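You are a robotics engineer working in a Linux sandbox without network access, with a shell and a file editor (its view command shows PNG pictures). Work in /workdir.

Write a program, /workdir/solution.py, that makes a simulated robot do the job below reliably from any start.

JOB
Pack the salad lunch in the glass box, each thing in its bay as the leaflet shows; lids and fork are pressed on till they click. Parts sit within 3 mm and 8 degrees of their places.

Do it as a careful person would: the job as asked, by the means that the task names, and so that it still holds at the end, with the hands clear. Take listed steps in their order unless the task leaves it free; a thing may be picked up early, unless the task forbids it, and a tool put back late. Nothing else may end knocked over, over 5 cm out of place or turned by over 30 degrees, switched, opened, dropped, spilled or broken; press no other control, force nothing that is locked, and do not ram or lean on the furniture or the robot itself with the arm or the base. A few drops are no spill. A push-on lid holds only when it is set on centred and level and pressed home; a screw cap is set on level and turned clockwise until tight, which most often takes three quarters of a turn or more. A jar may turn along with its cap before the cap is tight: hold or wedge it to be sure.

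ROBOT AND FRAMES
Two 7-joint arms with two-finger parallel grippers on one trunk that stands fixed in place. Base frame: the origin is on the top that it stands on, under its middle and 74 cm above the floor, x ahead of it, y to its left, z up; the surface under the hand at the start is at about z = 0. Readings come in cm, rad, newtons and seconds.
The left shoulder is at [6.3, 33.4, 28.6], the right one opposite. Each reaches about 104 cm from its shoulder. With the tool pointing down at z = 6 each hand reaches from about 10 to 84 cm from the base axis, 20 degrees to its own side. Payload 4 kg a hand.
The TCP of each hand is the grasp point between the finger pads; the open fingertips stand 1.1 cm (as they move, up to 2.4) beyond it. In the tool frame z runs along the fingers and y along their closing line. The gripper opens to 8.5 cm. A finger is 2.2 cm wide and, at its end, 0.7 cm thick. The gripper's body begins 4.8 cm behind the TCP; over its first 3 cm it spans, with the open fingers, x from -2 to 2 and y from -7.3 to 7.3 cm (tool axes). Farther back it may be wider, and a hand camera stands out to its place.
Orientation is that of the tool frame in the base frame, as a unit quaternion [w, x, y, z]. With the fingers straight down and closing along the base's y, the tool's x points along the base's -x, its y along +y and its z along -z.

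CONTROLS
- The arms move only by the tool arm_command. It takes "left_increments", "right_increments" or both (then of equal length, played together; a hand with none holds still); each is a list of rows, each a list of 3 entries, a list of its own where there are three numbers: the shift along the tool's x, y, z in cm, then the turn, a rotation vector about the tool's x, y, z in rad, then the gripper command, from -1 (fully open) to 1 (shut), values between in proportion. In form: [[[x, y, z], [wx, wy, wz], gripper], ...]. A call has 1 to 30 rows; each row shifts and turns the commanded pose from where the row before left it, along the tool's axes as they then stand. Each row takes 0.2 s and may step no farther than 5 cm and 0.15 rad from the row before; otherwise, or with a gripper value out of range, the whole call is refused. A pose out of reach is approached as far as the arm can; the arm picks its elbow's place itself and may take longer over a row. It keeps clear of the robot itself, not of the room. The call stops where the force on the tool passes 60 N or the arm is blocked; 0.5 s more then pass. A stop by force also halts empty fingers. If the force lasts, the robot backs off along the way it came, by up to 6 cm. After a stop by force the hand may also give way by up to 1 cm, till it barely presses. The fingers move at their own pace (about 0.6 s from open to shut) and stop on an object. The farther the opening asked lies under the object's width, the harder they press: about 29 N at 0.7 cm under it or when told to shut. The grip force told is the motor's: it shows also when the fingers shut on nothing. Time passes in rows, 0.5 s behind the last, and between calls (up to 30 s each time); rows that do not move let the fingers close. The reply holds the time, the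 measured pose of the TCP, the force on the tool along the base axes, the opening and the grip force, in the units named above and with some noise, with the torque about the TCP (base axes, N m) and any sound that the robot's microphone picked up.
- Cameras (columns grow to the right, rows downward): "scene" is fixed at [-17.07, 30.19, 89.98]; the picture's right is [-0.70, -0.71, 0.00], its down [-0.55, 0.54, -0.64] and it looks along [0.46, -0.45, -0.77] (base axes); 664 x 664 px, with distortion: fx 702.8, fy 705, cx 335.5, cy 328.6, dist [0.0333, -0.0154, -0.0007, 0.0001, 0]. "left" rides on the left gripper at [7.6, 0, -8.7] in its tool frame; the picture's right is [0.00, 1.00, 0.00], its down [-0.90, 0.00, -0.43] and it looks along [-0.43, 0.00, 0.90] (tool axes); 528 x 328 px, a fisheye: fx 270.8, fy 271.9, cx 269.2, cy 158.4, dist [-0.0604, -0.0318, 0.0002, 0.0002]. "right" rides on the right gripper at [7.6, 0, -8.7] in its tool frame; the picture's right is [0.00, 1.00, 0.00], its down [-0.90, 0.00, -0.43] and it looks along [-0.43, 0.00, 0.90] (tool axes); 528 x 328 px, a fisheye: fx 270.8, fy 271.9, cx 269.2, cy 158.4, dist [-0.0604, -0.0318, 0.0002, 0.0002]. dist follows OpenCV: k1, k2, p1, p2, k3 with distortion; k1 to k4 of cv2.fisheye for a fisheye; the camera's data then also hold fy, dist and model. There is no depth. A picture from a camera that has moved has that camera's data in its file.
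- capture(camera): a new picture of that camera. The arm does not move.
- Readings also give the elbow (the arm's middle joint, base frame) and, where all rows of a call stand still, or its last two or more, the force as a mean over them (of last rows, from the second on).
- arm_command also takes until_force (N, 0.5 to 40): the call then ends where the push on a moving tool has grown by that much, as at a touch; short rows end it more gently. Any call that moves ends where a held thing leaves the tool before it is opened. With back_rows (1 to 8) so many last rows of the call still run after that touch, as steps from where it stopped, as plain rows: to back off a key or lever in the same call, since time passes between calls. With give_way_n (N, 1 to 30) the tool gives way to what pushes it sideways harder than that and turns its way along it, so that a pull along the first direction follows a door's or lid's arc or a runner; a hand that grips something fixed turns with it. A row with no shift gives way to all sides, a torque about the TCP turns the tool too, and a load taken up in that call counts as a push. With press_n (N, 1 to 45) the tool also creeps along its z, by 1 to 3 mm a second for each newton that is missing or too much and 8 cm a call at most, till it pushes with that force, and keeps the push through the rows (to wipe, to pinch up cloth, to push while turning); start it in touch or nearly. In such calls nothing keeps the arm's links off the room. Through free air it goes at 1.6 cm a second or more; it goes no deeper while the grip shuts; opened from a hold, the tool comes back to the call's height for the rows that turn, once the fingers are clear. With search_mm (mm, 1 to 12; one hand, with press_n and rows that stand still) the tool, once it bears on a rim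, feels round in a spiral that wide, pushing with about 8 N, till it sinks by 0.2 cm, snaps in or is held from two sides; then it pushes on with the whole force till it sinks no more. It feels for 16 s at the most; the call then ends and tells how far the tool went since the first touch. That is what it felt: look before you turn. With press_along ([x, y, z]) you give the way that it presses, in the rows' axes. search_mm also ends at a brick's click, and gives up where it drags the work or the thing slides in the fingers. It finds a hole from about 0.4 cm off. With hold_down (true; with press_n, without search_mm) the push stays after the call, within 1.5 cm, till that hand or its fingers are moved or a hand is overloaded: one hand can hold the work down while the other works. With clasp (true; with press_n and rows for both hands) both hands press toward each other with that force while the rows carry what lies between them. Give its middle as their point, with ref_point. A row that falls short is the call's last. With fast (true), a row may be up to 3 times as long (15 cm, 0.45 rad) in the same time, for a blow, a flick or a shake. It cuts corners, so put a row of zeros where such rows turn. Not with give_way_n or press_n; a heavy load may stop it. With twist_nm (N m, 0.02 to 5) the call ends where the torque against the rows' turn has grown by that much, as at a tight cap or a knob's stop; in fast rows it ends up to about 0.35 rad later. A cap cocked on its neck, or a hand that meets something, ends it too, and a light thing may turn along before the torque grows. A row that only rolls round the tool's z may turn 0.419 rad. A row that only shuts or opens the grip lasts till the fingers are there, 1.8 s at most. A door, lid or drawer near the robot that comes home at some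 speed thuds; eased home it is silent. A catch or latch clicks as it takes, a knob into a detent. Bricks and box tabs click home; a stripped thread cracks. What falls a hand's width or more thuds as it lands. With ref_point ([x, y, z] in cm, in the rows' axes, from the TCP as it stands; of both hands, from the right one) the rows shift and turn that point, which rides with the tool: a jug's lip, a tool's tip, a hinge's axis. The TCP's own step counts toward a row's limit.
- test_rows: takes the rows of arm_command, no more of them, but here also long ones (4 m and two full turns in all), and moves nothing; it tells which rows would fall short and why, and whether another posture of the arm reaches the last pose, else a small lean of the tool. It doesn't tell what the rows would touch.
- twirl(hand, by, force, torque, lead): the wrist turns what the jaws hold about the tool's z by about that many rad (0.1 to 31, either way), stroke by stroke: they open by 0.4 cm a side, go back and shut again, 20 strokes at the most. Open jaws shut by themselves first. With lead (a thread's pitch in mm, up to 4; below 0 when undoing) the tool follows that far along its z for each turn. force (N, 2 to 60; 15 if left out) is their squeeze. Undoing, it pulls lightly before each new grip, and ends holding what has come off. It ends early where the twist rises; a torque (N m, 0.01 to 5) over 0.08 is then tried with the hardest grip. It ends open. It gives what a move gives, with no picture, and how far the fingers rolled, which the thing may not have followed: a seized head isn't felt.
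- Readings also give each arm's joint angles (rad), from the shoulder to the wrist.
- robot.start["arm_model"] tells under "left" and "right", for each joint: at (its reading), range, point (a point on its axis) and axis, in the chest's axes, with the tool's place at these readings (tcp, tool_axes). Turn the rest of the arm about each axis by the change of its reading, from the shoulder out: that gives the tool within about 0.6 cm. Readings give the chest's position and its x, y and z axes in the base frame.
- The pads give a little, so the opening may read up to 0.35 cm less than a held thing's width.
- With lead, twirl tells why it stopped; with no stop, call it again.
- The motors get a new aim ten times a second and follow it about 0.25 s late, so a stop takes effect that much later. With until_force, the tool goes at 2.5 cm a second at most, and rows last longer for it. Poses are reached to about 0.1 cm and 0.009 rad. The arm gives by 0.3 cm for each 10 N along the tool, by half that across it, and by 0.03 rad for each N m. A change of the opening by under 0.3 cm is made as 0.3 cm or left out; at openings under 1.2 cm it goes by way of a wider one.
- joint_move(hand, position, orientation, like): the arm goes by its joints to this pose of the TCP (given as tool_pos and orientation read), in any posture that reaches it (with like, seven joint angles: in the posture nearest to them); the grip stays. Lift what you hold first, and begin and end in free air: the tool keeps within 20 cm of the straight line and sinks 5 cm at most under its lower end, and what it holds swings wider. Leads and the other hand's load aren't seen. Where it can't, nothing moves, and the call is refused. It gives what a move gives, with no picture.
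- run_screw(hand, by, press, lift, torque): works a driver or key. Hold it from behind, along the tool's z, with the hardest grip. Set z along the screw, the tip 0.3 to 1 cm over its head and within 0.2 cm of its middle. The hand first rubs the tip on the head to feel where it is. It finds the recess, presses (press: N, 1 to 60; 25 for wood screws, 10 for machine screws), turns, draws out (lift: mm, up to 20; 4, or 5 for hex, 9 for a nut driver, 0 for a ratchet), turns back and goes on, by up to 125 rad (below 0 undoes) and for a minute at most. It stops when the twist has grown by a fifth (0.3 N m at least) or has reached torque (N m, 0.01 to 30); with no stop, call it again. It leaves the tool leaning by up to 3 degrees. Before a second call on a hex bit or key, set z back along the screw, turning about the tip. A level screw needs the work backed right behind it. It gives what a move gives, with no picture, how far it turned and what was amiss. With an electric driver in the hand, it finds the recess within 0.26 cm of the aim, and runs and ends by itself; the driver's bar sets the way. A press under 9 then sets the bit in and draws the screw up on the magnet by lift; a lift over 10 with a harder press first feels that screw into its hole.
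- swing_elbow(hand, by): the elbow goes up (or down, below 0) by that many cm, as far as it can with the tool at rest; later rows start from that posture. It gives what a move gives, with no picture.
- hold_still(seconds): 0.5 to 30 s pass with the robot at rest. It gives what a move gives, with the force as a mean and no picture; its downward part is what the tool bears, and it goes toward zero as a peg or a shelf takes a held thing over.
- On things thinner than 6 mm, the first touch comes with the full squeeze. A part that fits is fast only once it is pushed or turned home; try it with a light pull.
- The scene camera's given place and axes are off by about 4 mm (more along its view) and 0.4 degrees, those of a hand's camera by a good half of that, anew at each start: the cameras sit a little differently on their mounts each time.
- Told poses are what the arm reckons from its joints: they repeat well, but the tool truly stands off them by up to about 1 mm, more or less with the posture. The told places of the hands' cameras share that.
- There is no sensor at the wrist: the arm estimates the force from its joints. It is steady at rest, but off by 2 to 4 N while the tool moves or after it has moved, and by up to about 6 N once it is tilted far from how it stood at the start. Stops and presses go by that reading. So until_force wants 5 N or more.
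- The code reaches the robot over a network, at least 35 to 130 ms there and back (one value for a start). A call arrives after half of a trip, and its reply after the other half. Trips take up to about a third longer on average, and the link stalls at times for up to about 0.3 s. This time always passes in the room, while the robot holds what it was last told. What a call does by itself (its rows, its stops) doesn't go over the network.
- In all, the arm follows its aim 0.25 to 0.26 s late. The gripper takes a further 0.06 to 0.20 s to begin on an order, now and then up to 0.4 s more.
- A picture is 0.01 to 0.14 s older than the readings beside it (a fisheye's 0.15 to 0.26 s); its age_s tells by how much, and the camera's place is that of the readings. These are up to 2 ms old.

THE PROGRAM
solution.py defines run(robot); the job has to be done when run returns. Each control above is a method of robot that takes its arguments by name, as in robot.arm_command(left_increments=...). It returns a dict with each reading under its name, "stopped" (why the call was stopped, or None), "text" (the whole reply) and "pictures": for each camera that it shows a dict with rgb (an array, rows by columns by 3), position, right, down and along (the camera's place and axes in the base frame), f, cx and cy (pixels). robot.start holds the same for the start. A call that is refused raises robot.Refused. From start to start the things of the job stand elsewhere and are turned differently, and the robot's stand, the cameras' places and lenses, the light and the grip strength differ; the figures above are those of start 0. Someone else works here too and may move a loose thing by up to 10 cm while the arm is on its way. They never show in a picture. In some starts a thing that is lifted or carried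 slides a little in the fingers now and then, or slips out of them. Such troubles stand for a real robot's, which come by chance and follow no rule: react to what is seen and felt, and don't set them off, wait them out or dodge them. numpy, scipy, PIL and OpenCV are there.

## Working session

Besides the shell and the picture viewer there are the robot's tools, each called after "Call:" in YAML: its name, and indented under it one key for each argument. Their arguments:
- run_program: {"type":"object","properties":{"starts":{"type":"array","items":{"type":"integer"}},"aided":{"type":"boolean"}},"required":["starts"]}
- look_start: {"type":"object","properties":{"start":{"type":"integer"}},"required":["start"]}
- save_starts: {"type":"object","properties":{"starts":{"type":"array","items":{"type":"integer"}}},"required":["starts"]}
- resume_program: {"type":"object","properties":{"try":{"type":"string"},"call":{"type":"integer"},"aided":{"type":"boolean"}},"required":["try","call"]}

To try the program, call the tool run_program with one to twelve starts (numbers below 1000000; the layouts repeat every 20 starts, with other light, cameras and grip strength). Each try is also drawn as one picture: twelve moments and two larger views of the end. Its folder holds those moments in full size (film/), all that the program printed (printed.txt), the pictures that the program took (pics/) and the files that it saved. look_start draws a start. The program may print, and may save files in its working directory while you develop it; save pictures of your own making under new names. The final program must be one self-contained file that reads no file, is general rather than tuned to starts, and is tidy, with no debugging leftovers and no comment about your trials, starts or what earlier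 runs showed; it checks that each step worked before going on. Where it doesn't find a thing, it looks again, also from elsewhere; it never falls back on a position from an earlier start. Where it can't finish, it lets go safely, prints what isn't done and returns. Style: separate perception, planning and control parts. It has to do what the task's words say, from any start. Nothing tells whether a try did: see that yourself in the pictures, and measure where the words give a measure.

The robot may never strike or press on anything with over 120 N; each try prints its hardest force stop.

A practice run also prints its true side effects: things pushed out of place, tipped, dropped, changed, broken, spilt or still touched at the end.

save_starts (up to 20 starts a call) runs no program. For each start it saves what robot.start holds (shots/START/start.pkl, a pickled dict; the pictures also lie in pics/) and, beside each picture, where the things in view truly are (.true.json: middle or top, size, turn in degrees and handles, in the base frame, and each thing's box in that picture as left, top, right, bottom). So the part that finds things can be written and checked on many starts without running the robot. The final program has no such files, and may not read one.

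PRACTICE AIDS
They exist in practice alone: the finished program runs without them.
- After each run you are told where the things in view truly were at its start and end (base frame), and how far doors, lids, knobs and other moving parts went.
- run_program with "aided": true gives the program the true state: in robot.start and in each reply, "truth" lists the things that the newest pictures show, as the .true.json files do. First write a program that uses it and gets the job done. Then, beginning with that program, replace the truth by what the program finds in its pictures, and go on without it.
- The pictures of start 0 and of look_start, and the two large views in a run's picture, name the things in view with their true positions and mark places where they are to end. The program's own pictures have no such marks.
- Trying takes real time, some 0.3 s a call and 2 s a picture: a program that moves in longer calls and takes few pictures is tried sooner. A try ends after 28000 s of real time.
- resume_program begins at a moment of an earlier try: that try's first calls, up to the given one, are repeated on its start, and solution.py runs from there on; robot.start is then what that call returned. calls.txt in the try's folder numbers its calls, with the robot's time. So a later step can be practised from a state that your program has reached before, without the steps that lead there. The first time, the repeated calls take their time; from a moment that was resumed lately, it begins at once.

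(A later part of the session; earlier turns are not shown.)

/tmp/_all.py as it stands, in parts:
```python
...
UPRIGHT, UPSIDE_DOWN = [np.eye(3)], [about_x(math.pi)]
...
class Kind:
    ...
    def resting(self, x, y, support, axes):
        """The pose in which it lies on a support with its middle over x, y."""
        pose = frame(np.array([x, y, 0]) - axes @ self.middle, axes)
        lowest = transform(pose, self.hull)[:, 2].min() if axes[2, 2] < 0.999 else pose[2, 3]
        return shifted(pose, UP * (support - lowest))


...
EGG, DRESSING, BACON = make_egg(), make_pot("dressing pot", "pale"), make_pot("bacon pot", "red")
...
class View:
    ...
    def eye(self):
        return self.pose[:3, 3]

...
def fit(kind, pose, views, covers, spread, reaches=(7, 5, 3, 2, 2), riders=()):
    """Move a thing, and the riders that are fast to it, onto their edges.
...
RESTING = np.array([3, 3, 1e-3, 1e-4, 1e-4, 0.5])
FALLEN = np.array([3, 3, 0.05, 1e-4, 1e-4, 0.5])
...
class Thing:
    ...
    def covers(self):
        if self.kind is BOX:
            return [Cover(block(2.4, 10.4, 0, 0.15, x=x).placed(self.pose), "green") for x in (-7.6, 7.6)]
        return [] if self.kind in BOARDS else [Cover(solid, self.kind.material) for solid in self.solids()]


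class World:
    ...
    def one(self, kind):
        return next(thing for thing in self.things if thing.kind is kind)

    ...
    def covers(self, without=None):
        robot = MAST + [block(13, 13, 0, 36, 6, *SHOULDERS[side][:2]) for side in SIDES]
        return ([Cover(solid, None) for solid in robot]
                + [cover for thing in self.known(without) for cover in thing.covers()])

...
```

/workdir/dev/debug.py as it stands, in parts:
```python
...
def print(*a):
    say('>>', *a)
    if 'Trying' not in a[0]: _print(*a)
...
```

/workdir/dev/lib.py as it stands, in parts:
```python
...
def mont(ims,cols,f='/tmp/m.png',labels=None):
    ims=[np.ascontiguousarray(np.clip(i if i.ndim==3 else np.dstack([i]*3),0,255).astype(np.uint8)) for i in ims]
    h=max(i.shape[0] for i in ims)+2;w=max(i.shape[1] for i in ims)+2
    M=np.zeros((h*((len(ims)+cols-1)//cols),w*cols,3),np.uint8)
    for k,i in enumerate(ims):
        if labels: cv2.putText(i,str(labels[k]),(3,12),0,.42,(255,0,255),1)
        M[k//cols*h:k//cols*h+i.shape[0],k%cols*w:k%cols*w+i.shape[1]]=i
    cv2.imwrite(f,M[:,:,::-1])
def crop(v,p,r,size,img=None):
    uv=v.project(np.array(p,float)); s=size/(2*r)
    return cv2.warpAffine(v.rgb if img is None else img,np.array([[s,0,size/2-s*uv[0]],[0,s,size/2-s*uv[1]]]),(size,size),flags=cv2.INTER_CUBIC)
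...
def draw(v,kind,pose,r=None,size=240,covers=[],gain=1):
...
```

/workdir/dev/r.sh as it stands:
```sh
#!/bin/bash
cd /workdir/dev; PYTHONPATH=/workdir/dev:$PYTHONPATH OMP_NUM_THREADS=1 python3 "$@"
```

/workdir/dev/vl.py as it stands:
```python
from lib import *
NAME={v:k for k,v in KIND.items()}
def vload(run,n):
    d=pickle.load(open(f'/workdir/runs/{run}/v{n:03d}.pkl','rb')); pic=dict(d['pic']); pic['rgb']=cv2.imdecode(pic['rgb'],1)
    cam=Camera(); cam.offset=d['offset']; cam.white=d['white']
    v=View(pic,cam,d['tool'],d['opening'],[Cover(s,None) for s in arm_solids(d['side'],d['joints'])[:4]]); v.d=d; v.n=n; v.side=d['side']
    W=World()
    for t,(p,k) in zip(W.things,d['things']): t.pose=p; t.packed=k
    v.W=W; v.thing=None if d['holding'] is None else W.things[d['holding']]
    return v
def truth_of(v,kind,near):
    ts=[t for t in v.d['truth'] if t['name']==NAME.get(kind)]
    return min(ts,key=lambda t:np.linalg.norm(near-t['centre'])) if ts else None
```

```bash
cd /workdir/dev; cat > sh2.py <<'EOF'
from vl import *
ims=[];lab=[]
for a in sys.argv[1:]:
    run,ns=a.split(':')
    for n in ns.split(','):
        v=vload(run,int(n)); ims.append(crop(v,v.W.box.middle,125,320)); lab.append(f'{run} {n}')
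mont(ims,4,'/tmp/o.png',lab)
EOF
./r.sh sh2.py 039_start1:68,69 039_start10:113,114 039_start16:47,48 039_start19:55,56 039_start18:52,53,54,56; cd ../runs; f() { echo "== $1"; tac 039_start$1/log.txt | sed '/INJECTED/q' | tac | grep -E ">>|plan.*cost|DRAG|PUSH" | cut -c1-118 | head -$2; }; f 4 30; for s in 7 13; do grep -A2 INJ 039_start$s/log.txt | grep search | cut -c1-110; done
```

```text
== 4
#812 >> Trying again, since it slipped out.
#839 plan pot lid right HANDOVER w4.9 stage [ 26.  -14.    1.2] t0 cost 0.3+2.1+0.0 lean 4/0 open 5.5/5.6 21.1s
#892 plan bacon pot left  w4.3 final cost 0.5+1.0+0.4 lean 0/0 open 5.7/5.0 7.5s
#933 plan pot lid left  w4.9 final cost 0.0+0.0+1.0 lean 0/0 open 6.9/5.6 3.9s
#994 plan pot lid left  w4.9 stage [ 26.  -14.    1.2] t0 cost 0.0+1.7+0.0 lean 0/0 open 5.8/5.6 11.1s
#1035 plan bacon pot left  w4.3 final cost 0.8+1.0+0.3 lean 10/10 open 5.7/5.0 8.1s
#1076 plan pot lid left  w4.9 final cost 0.0+0.0+1.0 lean 0/0 open 6.9/5.6 3.6s
#1137 plan pot lid left  w4.9 stage [ 26.  -14.    1.2] t0 cost 0.0+1.6+0.0 lean 0/0 open 5.8/5.6 11.1s
#1192 plan pot lid left  w4.9 final cost 0.0+0.0+1.0 lean 0/0 open 6.9/5.6 3.6s
#1259 plan pot lid left  w4.9 stage [ 26.  -14.    1.2] t0 cost 0.0+1.7+0.0 lean 0/0 open 6.3/5.6 10.6s
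#1314 plan pot lid left  w4.9 final cost 0.0+0.0+1.0 lean 0/0 open 6.9/5.6 3.3s
#1375 plan pot lid left  w4.9 stage [ 26.  -14.    1.2] t0 cost 0.0+1.7+0.0 lean 0/0 open 5.8/5.6 10.1s
#1416 plan bacon pot left  w4.3 final cost 0.5+1.1+0.4 lean 0/0 open 5.2/5.0 8.1s
#1457 plan pot lid left  w4.9 final cost 0.0+0.0+1.0 lean 0/0 open 6.9/5.6 3.6s
#1494 >> Giving up, since it slipped out. Not packed: pot lid.
#202 search lettuce True [38, 39, 40] [28.55 -9.83  7.37] err [ 0.05  0.17 -0.03] y-180 t1/0
#451 search pot lid True [84, 85, 86] [28.27 -9.24  6.11] err [-0.03  0.06  0.01] y0 t6/0
#593 search pot lid True [110, 111, 112] [ 22.05 -13.1    6.02] err [-0.05  0.1   0.02] y-0 t20/26
#197 search lettuce True [38, 39, 40] [34.86 11.9   1.9 ] err [0.06 0.   0.  ] y-180 t0/180
#515 search pot lid True [88, 89, 90] [21.46 -0.11  6.06] err [ 0.06 -0.01  0.06] y-0 t27/155
```

View /tmp/o.png

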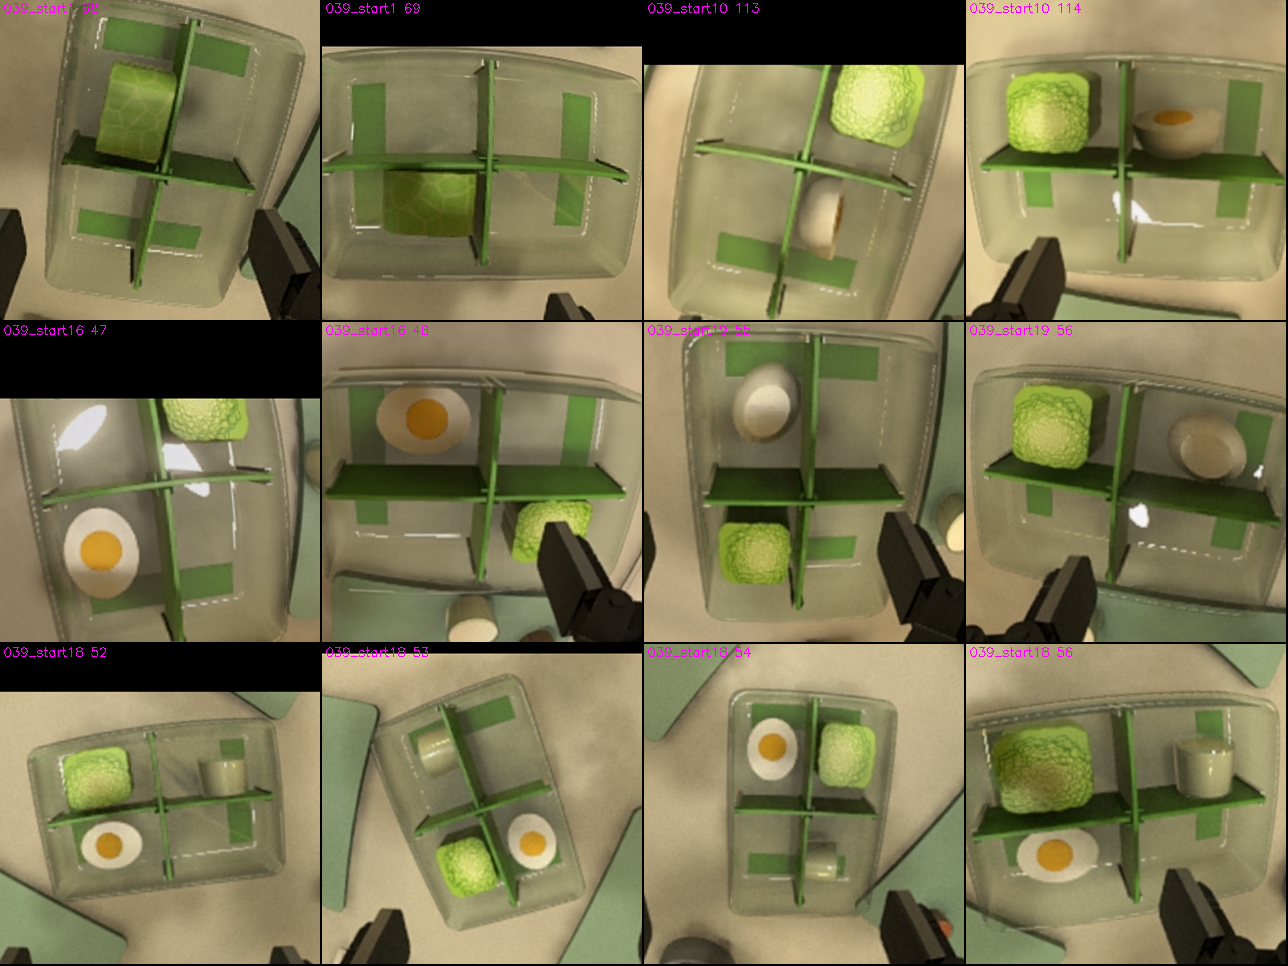

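```bash
cd /workdir/runs; sed -n '/^#93[0-9]/,/^#1137/p' 039_start4/log.txt | grep -vE "measure (lettuce|egg|dress).* True" | cut -c1-128; tail -12 039_start4/log.txt | cut -c1-128
```

```text
#933 measure pot lid True [185, 186] (0.75, 109) [ 25.83 -14.11   1.75] err [ 0.03 -0.01 -0.05] y0 t0/0
#933 plan pot lid left  w4.9 final cost 0.0+0.0+1.0 lean 0/0 open 6.9/5.6 3.9s
#941   grip True 4.91 27.2 last look 187 (0.77, 78) err [-0.03 -0.01 -0.05] y0 t0/0
#947   follow glass box True [188] (0.56, 157) err [-0.02 -0.08 -0.05] y0 t0/0
#950     touch [-0.06 -0.02  0.59] z 5.66
#950   let go off [-0.06 -0.02 -0.01] 4.91 27.7
#960 measure pot lid True [189, 190] (0.72, 66) [17.52  8.52  3.85] err [ 0.02 -0.08 -0.05] y0 t0/0
#964     touch [-0.01 -0.08  0.43] z 6.80
#968   press None [17.57  8.36  6.7 ]
#977 measure pot lid True [191, 192] (0.72, 67) [17.53  8.59  3.9 ] err [ 0.03 -0.11 -0.  ] y0 t0/0
#981     touch [-0.03 -0.06  0.38] z 6.80
#985   press None [17.54  8.41  6.7 ]
#994 measure pot lid True [193, 194] (0.73, 63) [17.49  8.77  3.9 ] err [-0.01 -0.03 -0.  ] y0 t0/0
#994 plan pot lid left  w4.9 stage [ 26.  -14.    1.2] t0 cost 0.0+1.7+0.0 lean 0/0 open 5.8/5.6 11.1s
#1002   grip True 4.96 27.6 last look 195 (0.65, 47) err [ 0.01 -0.09 -0.  ] y0 t0/0
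#1008   follow glass box True [196] (0.65, 47) err [ 0.01 -0.06 -0.05] y0 t0/0
#1011     touch [-0.   -0.03  0.67] z 3.64
#1011   let go off [-0.   -0.03  0.07] 4.96 27.5
#1035 measure bacon pot True [201, 202] (0.48, 190) [17.56  8.7   2.4 ] err [ 0.16 -0.1   0.  ] y-0 t0/180
#1035 plan bacon pot left  w4.3 final cost 0.8+1.0+0.3 lean 10/10 open 5.7/5.0 8.1s
#1043   grip True 4.16 27.1 last look 203 (0.43, 96) err [-0.01 -0.24  0.  ] y-0 t0/180
#1049   follow glass box True [204] (0.58, 179) err [ 0.01 -0.09 -0.05] y0 t0/0
#1052     touch [ 0.06 -0.05  0.6 ] z 4.71
#1052   let go off [ 0.06 -0.05  0.  ] 4.16 27.4
#1062 measure bacon pot True [205, 206] (0.47, 191) [17.87  8.58  2.4 ] err [ 0.17 -0.02 -0.  ] y-0 t0/180
#1069 measure pot lid True [207, 208] (0.71, 38) [19.27  2.48  3.85] err [-0.03 -0.02 -0.05] y0 t0/0
#1076 measure pot lid True [209, 210] (0.77, 108) [ 26.14 -14.03   1.75] err [ 0.04 -0.03 -0.05] y0 t0/0
#1076 plan pot lid left  w4.9 final cost 0.0+0.0+1.0 lean 0/0 open 6.9/5.6 3.6s
#1084   grip True 4.91 27.9 last look 211 (0.76, 78) err [-0.01 -0.   -0.05] y0 t0/0
#1090   follow glass box True [212] (0.61, 160) err [-0.03 -0.06 -0.05] y0 t0/0
#1093     touch [0.03 0.02 0.58] z 5.60
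#1093   let go off [ 0.04  0.02 -0.02] 4.91 27.5
#1103 measure pot lid True [213, 214] (0.69, 55) [17.87  8.58  3.85] err [-0.03 -0.12 -0.05] y0 t0/0
#1107     touch [ 0.06 -0.06  0.43] z 6.80
#1111   press None [17.94  8.41  6.69]
#1120 measure pot lid True [215, 216] (0.67, 52) [17.79  8.72  3.9 ] err [-0.01 -0.08 -0.  ] y0 t0/0
#1124     touch [ 0.05 -0.07  0.38] z 6.80
#1128   press None [17.87  8.56  6.71]
#1137 measure pot lid True [217, 218] (0.72, 70) [17.73  8.75  3.9 ] err [ 0.03 -0.05 -0.  ] y0 t0/0
#1450 measure pot lid True [273, 274] (0.67, 54) [19.26  2.48  3.85] err [-0.04 -0.02 -0.05] y0 t0/0
#1457 measure pot lid True [275, 276] (0.77, 109) [ 26.16 -13.96   1.75] err [ 0.06 -0.06 -0.05] y-0 t0/0
#1457 plan pot lid left  w4.9 final cost 0.0+0.0+1.0 lean 0/0 open 6.9/5.6 3.6s
#1465   grip True 4.91 28.1 last look 277 (0.79, 78) err [ 0.04 -0.06 -0.05] y-0 t0/0
#1471   follow glass box True [278] (0.58, 154) err [-0.03 -0.09 -0.05] y-1 t0/0
#1474     touch [-0.   -0.01  0.6 ] z 5.63
#1474   let go off [-0.   -0.01  0.  ] 4.91 27.9
#1484 measure pot lid True [279, 280] (0.74, 63) [17.64  8.46  3.85] err [ 0.04 -0.04 -0.05] y-0 t0/0
#1488     touch [ 0.03 -0.05  0.42] z 6.79
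#1492   press None [17.75  8.3   6.69]
#1494 >> Giving up, since it slipped out. Not packed: pot lid.
#1496 pictures 280 cpu 383
```

```bash
cd /workdir/runs; for s in 16 19 10; do echo == $s; grep -E "touch|DRAG|measure egg|!" 039_start$s/log.txt | sed -n '/DRAG/,$p' | head -9 | cut -c1-120; done; grep -E "DRAG|measure lettuce True" 039_start1/log.txt | cut -c1-120 | head -12; cd ../dev; cat > up.py <<'EOF'
from vl import *
def scores(run,ns,kind):
    vs=[vload(run,n) for n in ns]; W=vs[-1].W; t=W.one(kind); tr=truth_of(vs[-1],kind,t.middle); x,y,z=tr['centre']; cov=W.covers(t); z-=1.7
    a=fit(kind,kind.resting(x,y,z,np.eye(3)),vs,cov,RESTING); b=fit(kind,kind.resting(x,y,z,UPSIDE_DOWN[0]),vs,cov,FALLEN)
    print(run,ns,kind.name,tr['tilt'],round(a.score,2),round(b.score,2),a.count,b.count); return vs,a,b
ims=[]
for run,ns,k in (('039_start4',(201,202),BACON),('039_start4',(205,206),BACON),('037_start9',(87,88),BACON),('037_start9',(85,86),DRESSING)):
    vs,a,b=scores(run,ns,k); ims+=[draw(v,k,p.pose,size=200) for v in vs[:1] for p in (a,b)]
mont(ims,4,'/tmp/o.png')
EOF
./r.sh up.py
```

```text
== 16
#251 DRAG egg True
#258 measure egg True [49, 50] (0.88, 171) [19.38  6.18  1.8 ] err [-0.02 -0.02 -0.  ] y-1 t0/0
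#262     touch [-0.02  0.03  1.13] z 5.30
#265 DRAG egg True
#272 measure egg True [51, 52] (0.85, 171) [19.31  6.15  1.8 ] err [ 0.01 -0.05  0.  ] y-1 t0/0
#276     touch [-0.    0.01  1.15] z 5.32
#279 DRAG egg True
#286 measure egg True [53, 54] (0.89, 172) [19.26  6.09  1.8 ] err [-0.04 -0.01  0.  ] y0 t0/0
#304 measure egg True [55, 56] (0.79, 169) [20.29  6.57  1.8 ] err [-0.01 -0.13 -0.  ] y1 t0/0
== 19
#282 DRAG egg True
#289 measure egg True [59, 60] (0.63, 157) [31.56  4.65  2.09] err [-0.04  0.05  0.29] y-0 t180/180
#295 measure egg True [59, 60, 61, 62] (0.63, 284) [31.55  4.67  2.05] err [-0.05  0.07  0.25] y-179 t180/180
#299     touch [0.01 0.   0.85] z 5.27
#302 DRAG egg True
#309 measure egg True [63, 64] (0.66, 157) [31.58  4.68  2.09] err [-0.02 -0.02  0.29] y179 t180/180
#315 measure egg True [63, 64, 65, 66] (0.63, 284) [31.58  4.7   2.06] err [-0.02  0.    0.26] y0 t180/180
#319     touch [-0.03 -0.01  0.84] z 5.27
#322 DRAG egg True
== 10
#214 DRAG lettuce False
#259     touch [-0.01  0.03  1.07] z 6.84
#262 DRAG lettuce True
#273     touch [0.05 0.01 1.07] z 6.84
#276 DRAG lettuce True
#287     touch [0.01 0.01 1.06] z 6.83
#290 DRAG lettuce True
#301     touch [0.02 0.02 1.09] z 6.86
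#304 DRAG lettuce True
#253 measure lettuce True [55, 56] (0.75, 144) [44.76 16.71  2.71] err [-0.04  0.01 -0.09] y0 t20/20
#259 measure lettuce True [55, 56, 57, 58] (0.79, 279) [44.79 16.69  2.7 ] err [-0.01 -0.01 -0.1 ] y0 t19/20
#279 measure lettuce True [62, 63] (0.65, 146) [47.05  6.89  1.9 ] err [ 0.05 -0.01 -0.  ] y-0 t0/0
#312 measure lettuce True [68, 69] (0.44, 110) [31.15  0.87  3.21] err [ 0.05 -0.13  0.01] y-0 t90/90
#335 measure lettuce True [74, 75] (0.56, 81) [30.76  0.71  3.8 ] err [-0.34 -0.29  0.6 ] y0 t89/90
#365 measure lettuce True [82, 83] (0.44, 110) [31.33  1.04  3.34] err [0.23 0.04 0.14] y-85 t90/90
#371 measure lettuce True [82, 83, 84, 85] (0.44, 182) [31.1   0.85  3.22] err [ 0.   -0.15  0.02] y0 t90/90
#378 DRAG lettuce True
#385 measure lettuce True [86, 87] (0.59, 115) [31.39  1.23  3.23] err [ 0.09 -0.07  0.03] y0 t90/90
#429 measure lettuce True [98, 99] (0.49, 12) [ 55.43 -14.06   2.72] err [ 24.13 -15.36  -0.48] y-22 t90/90
#435 measure lettuce True [98, 99, 100, 101] (0.49, 12) [ 55.44 -14.16   2.72] err [ 24.14 -15.46  -0.48] y-17 t90/90
#435 DRAG lettuce False
039_start4 (201, 202) bacon pot 180 0.48 0.63 190 94
039_start4 (205, 206) bacon pot 180 0.46 0.62 191 94
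037_start9 (87, 88) bacon pot 0 0.73 0.44 197 98
037_start9 (85, 86) dressing pot 0 0.72 0.44 196 98
```

View /tmp/o.png

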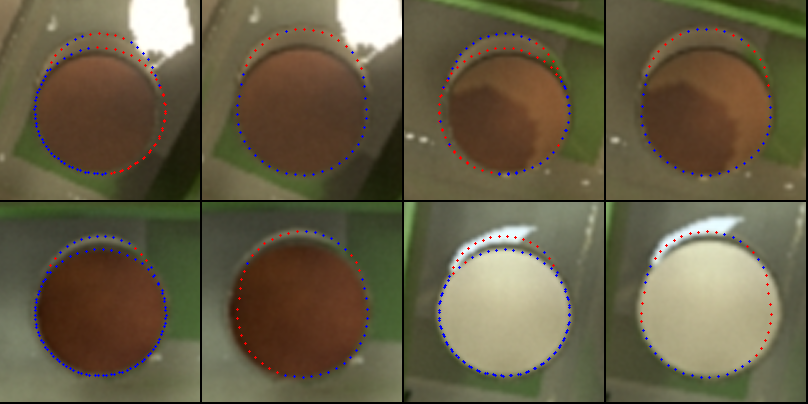

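```bash
cd /workdir/dev; ls; ls parts; wc -l parts/*.py; cat build.sh; cat inj.sh; ls ../runs | tail -5
```

```text
ba0.py
base.py
base2.py
bj.py
bj2.py
bj3.py
build.sh
cal0L.npy
cal0L5.npy
collect.py
data
debug.py
dr.py
e1.py
e2.py
e3.py
e4.py
e5.py
e6.py
e7.py
ed.py
fin.py
fin2.py
fin3.py
g.py
inj.sh
inject.py
jb.py
last.py
leaf.py
lib.py
lying.py
m1.py
mk.sh
mont.py
moves.py
panels.pkl
par.sh
parts
r.sh
sh2.py
shp.py
slips.py
t1.py
t10.py
t11.py
t12.py
t13.py
t14.py
t15.py
t16.py
t17.py
t18.py
t2.py
t20.py
t21.py
t22.py
t23.py
t24.py
t25.py
t26.py
t27.py
t28.py
t29.py
t3.py
t30.py
t31.py
t32.py
t33.py
t4.py
t5.py
t6.py
t7.py
t8.py
t9.py
unused.py
up.py
vl.py
x1.py
x2.py
10_geometry.py
12_robotmodel.py
14_things.py
20_views.py
22_fit.py
23_search.py
25_world.py
41_paths.py
43_grasps.py
60_hand.py
70_job.py
   169 parts/10_geometry.py
   114 parts/12_robotmodel.py
   147 parts/14_things.py
   112 parts/20_views.py
   128 parts/22_fit.py
   289 parts/23_search.py
   157 parts/25_world.py
   144 parts/41_paths.py
   356 parts/43_grasps.py
   139 parts/60_hand.py
   537 parts/70_job.py
  2292 total
#!/bin/bash
cd /workdir/dev
if [ "$1" = final ]; then cat parts/[0-9]*.py > ../solution.py; else cat parts/[0-9]*.py debug.py > ../solution.py; fi
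python3 -m py_compile ../solution.py && wc -l ../solution.py
#!/bin/bash
# inj.sh 'python lines'
cd /workdir/dev; (cat parts/[0-9]*.py debug.py inject.py; echo "SEED=0"; echo "$1") > ../solution.py; python3 -m py_compile ../solution.py
039_start16
039_start18
039_start19
039_start4
039_start7
```

```bash
cd /workdir/dev; cat parts/14_things.py
```

```text
# =============================================================================================
# The things of the job
# =============================================================================================

BOX_FLOOR, BOARD_TOP = 0.7, 1.2

# A patch is a convex part that shows in one material. A flat one faces up (1) or down (-1).
Patch = namedtuple("Patch", "material corners facing", defaults=[0])


ON_FACE, ON_END = [about_x(90 * DEG), about_x(-90 * DEG)], [about_y(90 * DEG), about_y(-90 * DEG)]
UPRIGHT, UPSIDE_DOWN = [np.eye(3)], [about_x(math.pi)]
ON_RIM = [about_x(90 * DEG) @ about_z(turn * DEG) for turn in range(0, 360, 20)]


def has_fallen(pose):
    return pose[2, 2] < 0.5


class Kind:
    """The looks and the bulk of a kind of thing.

    Its outline repeats after a turn by period (0 if it is round); turns are those at which it is
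    easily mistaken for itself; falls are the other ways in which it can come to lie, and then it
    may show other patches.
    """

    def __init__(self, name, size, patches, solids, period=math.pi, turns=(0,), falls=(), body=(),
                 fallen_patches=None):
        self.name, self.size, self.patches, self.solids = name, np.array(size, float), patches, solids
        self.fallen_patches = fallen_patches or patches
        self.period, self.turns, self.falls = period, np.array(turns) * DEG, falls
        self.material = patches[0].material
        self.middle = np.array([0, 0, size[2] / 2])
        self.hull = np.vstack([patch.corners for patch in (*patches, *self.fallen_patches)] + list(body))

    def patches_at(self, pose):
        return self.fallen_patches if has_fallen(pose) else self.patches

    def turned(self, pose, axes):
        """The pose turned about the thing's middle, in its own axes."""
        return pose @ frame(self.middle, axes) @ frame(-self.middle)

    def resting(self, x, y, support, axes):
        """The pose in which it lies on a support with its middle over x, y."""
        pose = frame(np.array([x, y, 0]) - axes @ self.middle, axes)
        lowest = transform(pose, self.hull)[:, 2].min() if axes[2, 2] < 0.999 else pose[2, 3]
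        return shifted(pose, UP * (support - lowest))


def slab(length, width, radius, bottom, top, centre=0.0):
    return np.vstack([rounded_outline(length, width, radius, z, centre) for z in (bottom, top)])


def drum(bottom_width, bottom, top_width, top):
    return np.vstack([oval_outline(bottom_width, bottom_width, bottom),
                      oval_outline(top_width, top_width, top)])


def make_leaflet():
    """The sheet on its stand, known by the green lids that are printed in its lower row."""
    sheet = frame((0, 0, 13.3), about_x(60 * DEG))
    slanted = np.array([(-2.3, 2.3, 0), (3.6, 0.8, 0), (2.3, -2.3, 0), (-3.6, -0.8, 0)])
    prints = [slanted + (-8.1, -7.7, 0), slanted + (8.0, -7.1, 0),
              rounded_outline(7.2, 4.9, 0, 0) + (16.0, -8.35, 0)]
    return Kind("leaflet", (42, 16, 27), [Patch("green", transform(sheet, each)) for each in prints],
                [Solid(sheet @ frame((0, 0.4, 0)), (42.4, 30.4, 0.4)), block(42, 12, 0, 13, y=6)],
                period=2 * math.pi)


def make_box():
    """The glass hardly shows; the box is known by the two green strips under its floor."""
    strips = [Patch("green", rounded_outline(2.4, 10.4, 0, 0.15, side * 7.6), 1) for side in (-1, 1)]
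    walls = [block(20, 0.4, 0, 6.3, y=side * 6.5) for side in (-1, 1)]
    walls += [block(0.4, 13.4, 0, 6.3, x=side * 9.8) for side in (-1, 1)]
    return Kind("glass box", (20, 13.4, 6.3), strips, walls + [block(20, 13.4, 0, BOX_FLOOR)])


def make_board(length, width):
    return Kind("board", (length, width, BOARD_TOP), [Patch("board", slab(length, width, 1.2, 0.6, BOARD_TOP))],
                [block(length, width, 0, BOARD_TOP, 1.2)])


def make_divider(name, length, ribs=()):
    """Standing, a divider has its lower edge hidden."""
    return Kind(name, (length, 0.3, 4.8), [Patch("green", slab(length, 0.3, 0, 0.3, 4.83))],
                [block(length, 0.3, 0, 4.8), *ribs], falls=ON_FACE[:1], body=[rib.corners() for rib in ribs],
                fallen_patches=[Patch("green", slab(length, 0.3, 0, 0, 4.8))])


def make_egg():
    """Half an egg with its cut face up; the yolk lies a little toward -x."""
    patches = [Patch("yolk", oval_outline(2.44, 2.44, 2.3, -0.2), 1),
               Patch("pale", oval_outline(5.56, 4.34, 2.27), 1)]
    bowl = [oval_outline(5.5 * scale, 4.3 * scale, z) for z, scale in ((0, 0.6), (0.7, 0.82), (1.4, 0.95), (2.2, 1))]
    return Kind("egg", (5.5, 4.3, 2.2), patches, [block(5.5, 4.3, 0, 2.2, 2.1)], turns=range(0, 360, 45),
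                falls=[*UPSIDE_DOWN, about_x(80 * DEG)],
                fallen_patches=[Patch("pale", bowl[0], -1), Patch("pale", np.vstack(bowl))])


def make_pot(name, material):
    """Standing, a pot shows its glass under the filling's top; lying, it shows the whole filling."""
    standing = [Patch(material, oval_outline(4.0, 4.0, 3.23), 1), Patch("glass", drum(3.96, 0.02, 3.98, 3.24))]
    lying = [Patch(material, oval_outline(4.0, 4.0, 3.1), 1), Patch("glass", drum(3.7, 0.1, 4.02, 3.1))]
    return Kind(name, (4.3, 4.3, 3.4), standing, [block(4.3, 4.3, 0, 3.4, 2.15)], period=0,
                falls=[about_y(86 * DEG)], body=[drum(3.82, 0, 4.3, 3.4)], fallen_patches=lying)


LEAFLET, BOX, BOARDS = make_leaflet(), make_box(), [make_board(30, 25), make_board(28, 23)]
LONG_DIVIDER = make_divider("long divider", 12.3, [block(1.0, 1.1, 1.3, 4.8)])
SHORT_DIVIDER = make_divider("short divider", 9.2)
LETTUCE = Kind("lettuce", (5.5, 5.0, 3.8), [Patch("leaf", slab(5.44, 4.8, 1.2, 0.15, 3.86))],
               [block(5.5, 5.0, 0, 3.8, 1.2)], turns=(0, 45, 90, 135), falls=[ON_FACE[0], ON_END[0]])
EGG, DRESSING, BACON = make_egg(), make_pot("dressing pot", "pale"), make_pot("bacon pot", "red")
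POT_LID = Kind("pot lid", (5, 5, 1.1), [Patch("green", drum(4.88, 0.03, 4.94, 1.1))],
               [block(5, 5, 0, 1.1, 2.5)], period=0, falls=ON_FACE[:1])
BOX_LID = Kind("box lid", (20.4, 13.8, 2.7), [Patch("green", slab(20.36, 13.76, 1.28, 0.75, 0.96))],
               [block(20.4, 13.8, 0, 1.0, 1.2), block(9, 2.4, 1.0, 2.0)]
               + [block(1.2, 2.4, 2.0, 2.7, x=side * 3.9) for side in (-1, 1)],
               body=[slab(19, 12.4, 1, 0, 0.7)])
FORK = Kind("fork", (16, 2.2, 0.9),
            [Patch("red", np.vstack([slab(12.05, 1.4, 0, 0.4, 0.7, -1.92), slab(12.05, 1.1, 0, 0, 0.9, -1.92)])),
             Patch("red", slab(3.4, 2.17, 0, 0.2, 0.42, 6.15))],
            [block(12.5, 1.4, 0, 0.9, x=-1.75), block(3.5, 2.2, 0, 0.5, x=6.25)], turns=(0, 180))
FIXTURES, DIVIDERS = (LEAFLET, BOX, *BOARDS), (LONG_DIVIDER, SHORT_DIVIDER)
SOFT, POTS, CLICKING = (LETTUCE, EGG), (DRESSING, BACON), (POT_LID, BOX_LID, FORK)
DIVIDER_RAIL = block(5.6, 1.6, 0, 1.0)

# A place lies in the frame of the thing that holds it. The box's x is to the right in the leaflet.
Place = namedtuple("Place", "kind holder pose")
LEAFLET_STEPS = [
    Place(LONG_DIVIDER, BOX, level(0, 0, BOX_FLOOR, math.pi / 2)),
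    Place(SHORT_DIVIDER, BOX, level(-4.87, 0, BOX_FLOOR)),
    Place(SHORT_DIVIDER, BOX, level(4.87, 0, BOX_FLOOR)),
    Place(LETTUCE, BOX, level(-4.83, 3.18, BOX_FLOOR)),
    Place(EGG, BOX, level(-4.83, -3.18, BOX_FLOOR)),
    Place(DRESSING, BOX, level(4.83, 3.18, BOX_FLOOR)),
    Place(BACON, BOX, level(4.83, -3.18, BOX_FLOOR)),
    Place(POT_LID, DRESSING, level(0, 0, 2.6)),
    Place(POT_LID, BACON, level(0, 0, 2.6)),
    Place(BOX_LID, BOX, level(0, 0, 5.75)),
    Place(FORK, BOX_LID, level(0.05, 0, 2.0)),
]
HEIGHTS_IN_BOX = {**{place.kind: (BOX_FLOOR,) for place in LEAFLET_STEPS},
                  POT_LID: (BOX_FLOOR, 3.35), BOX_LID: (5.8,), FORK: (7.8, 6.7)}
```

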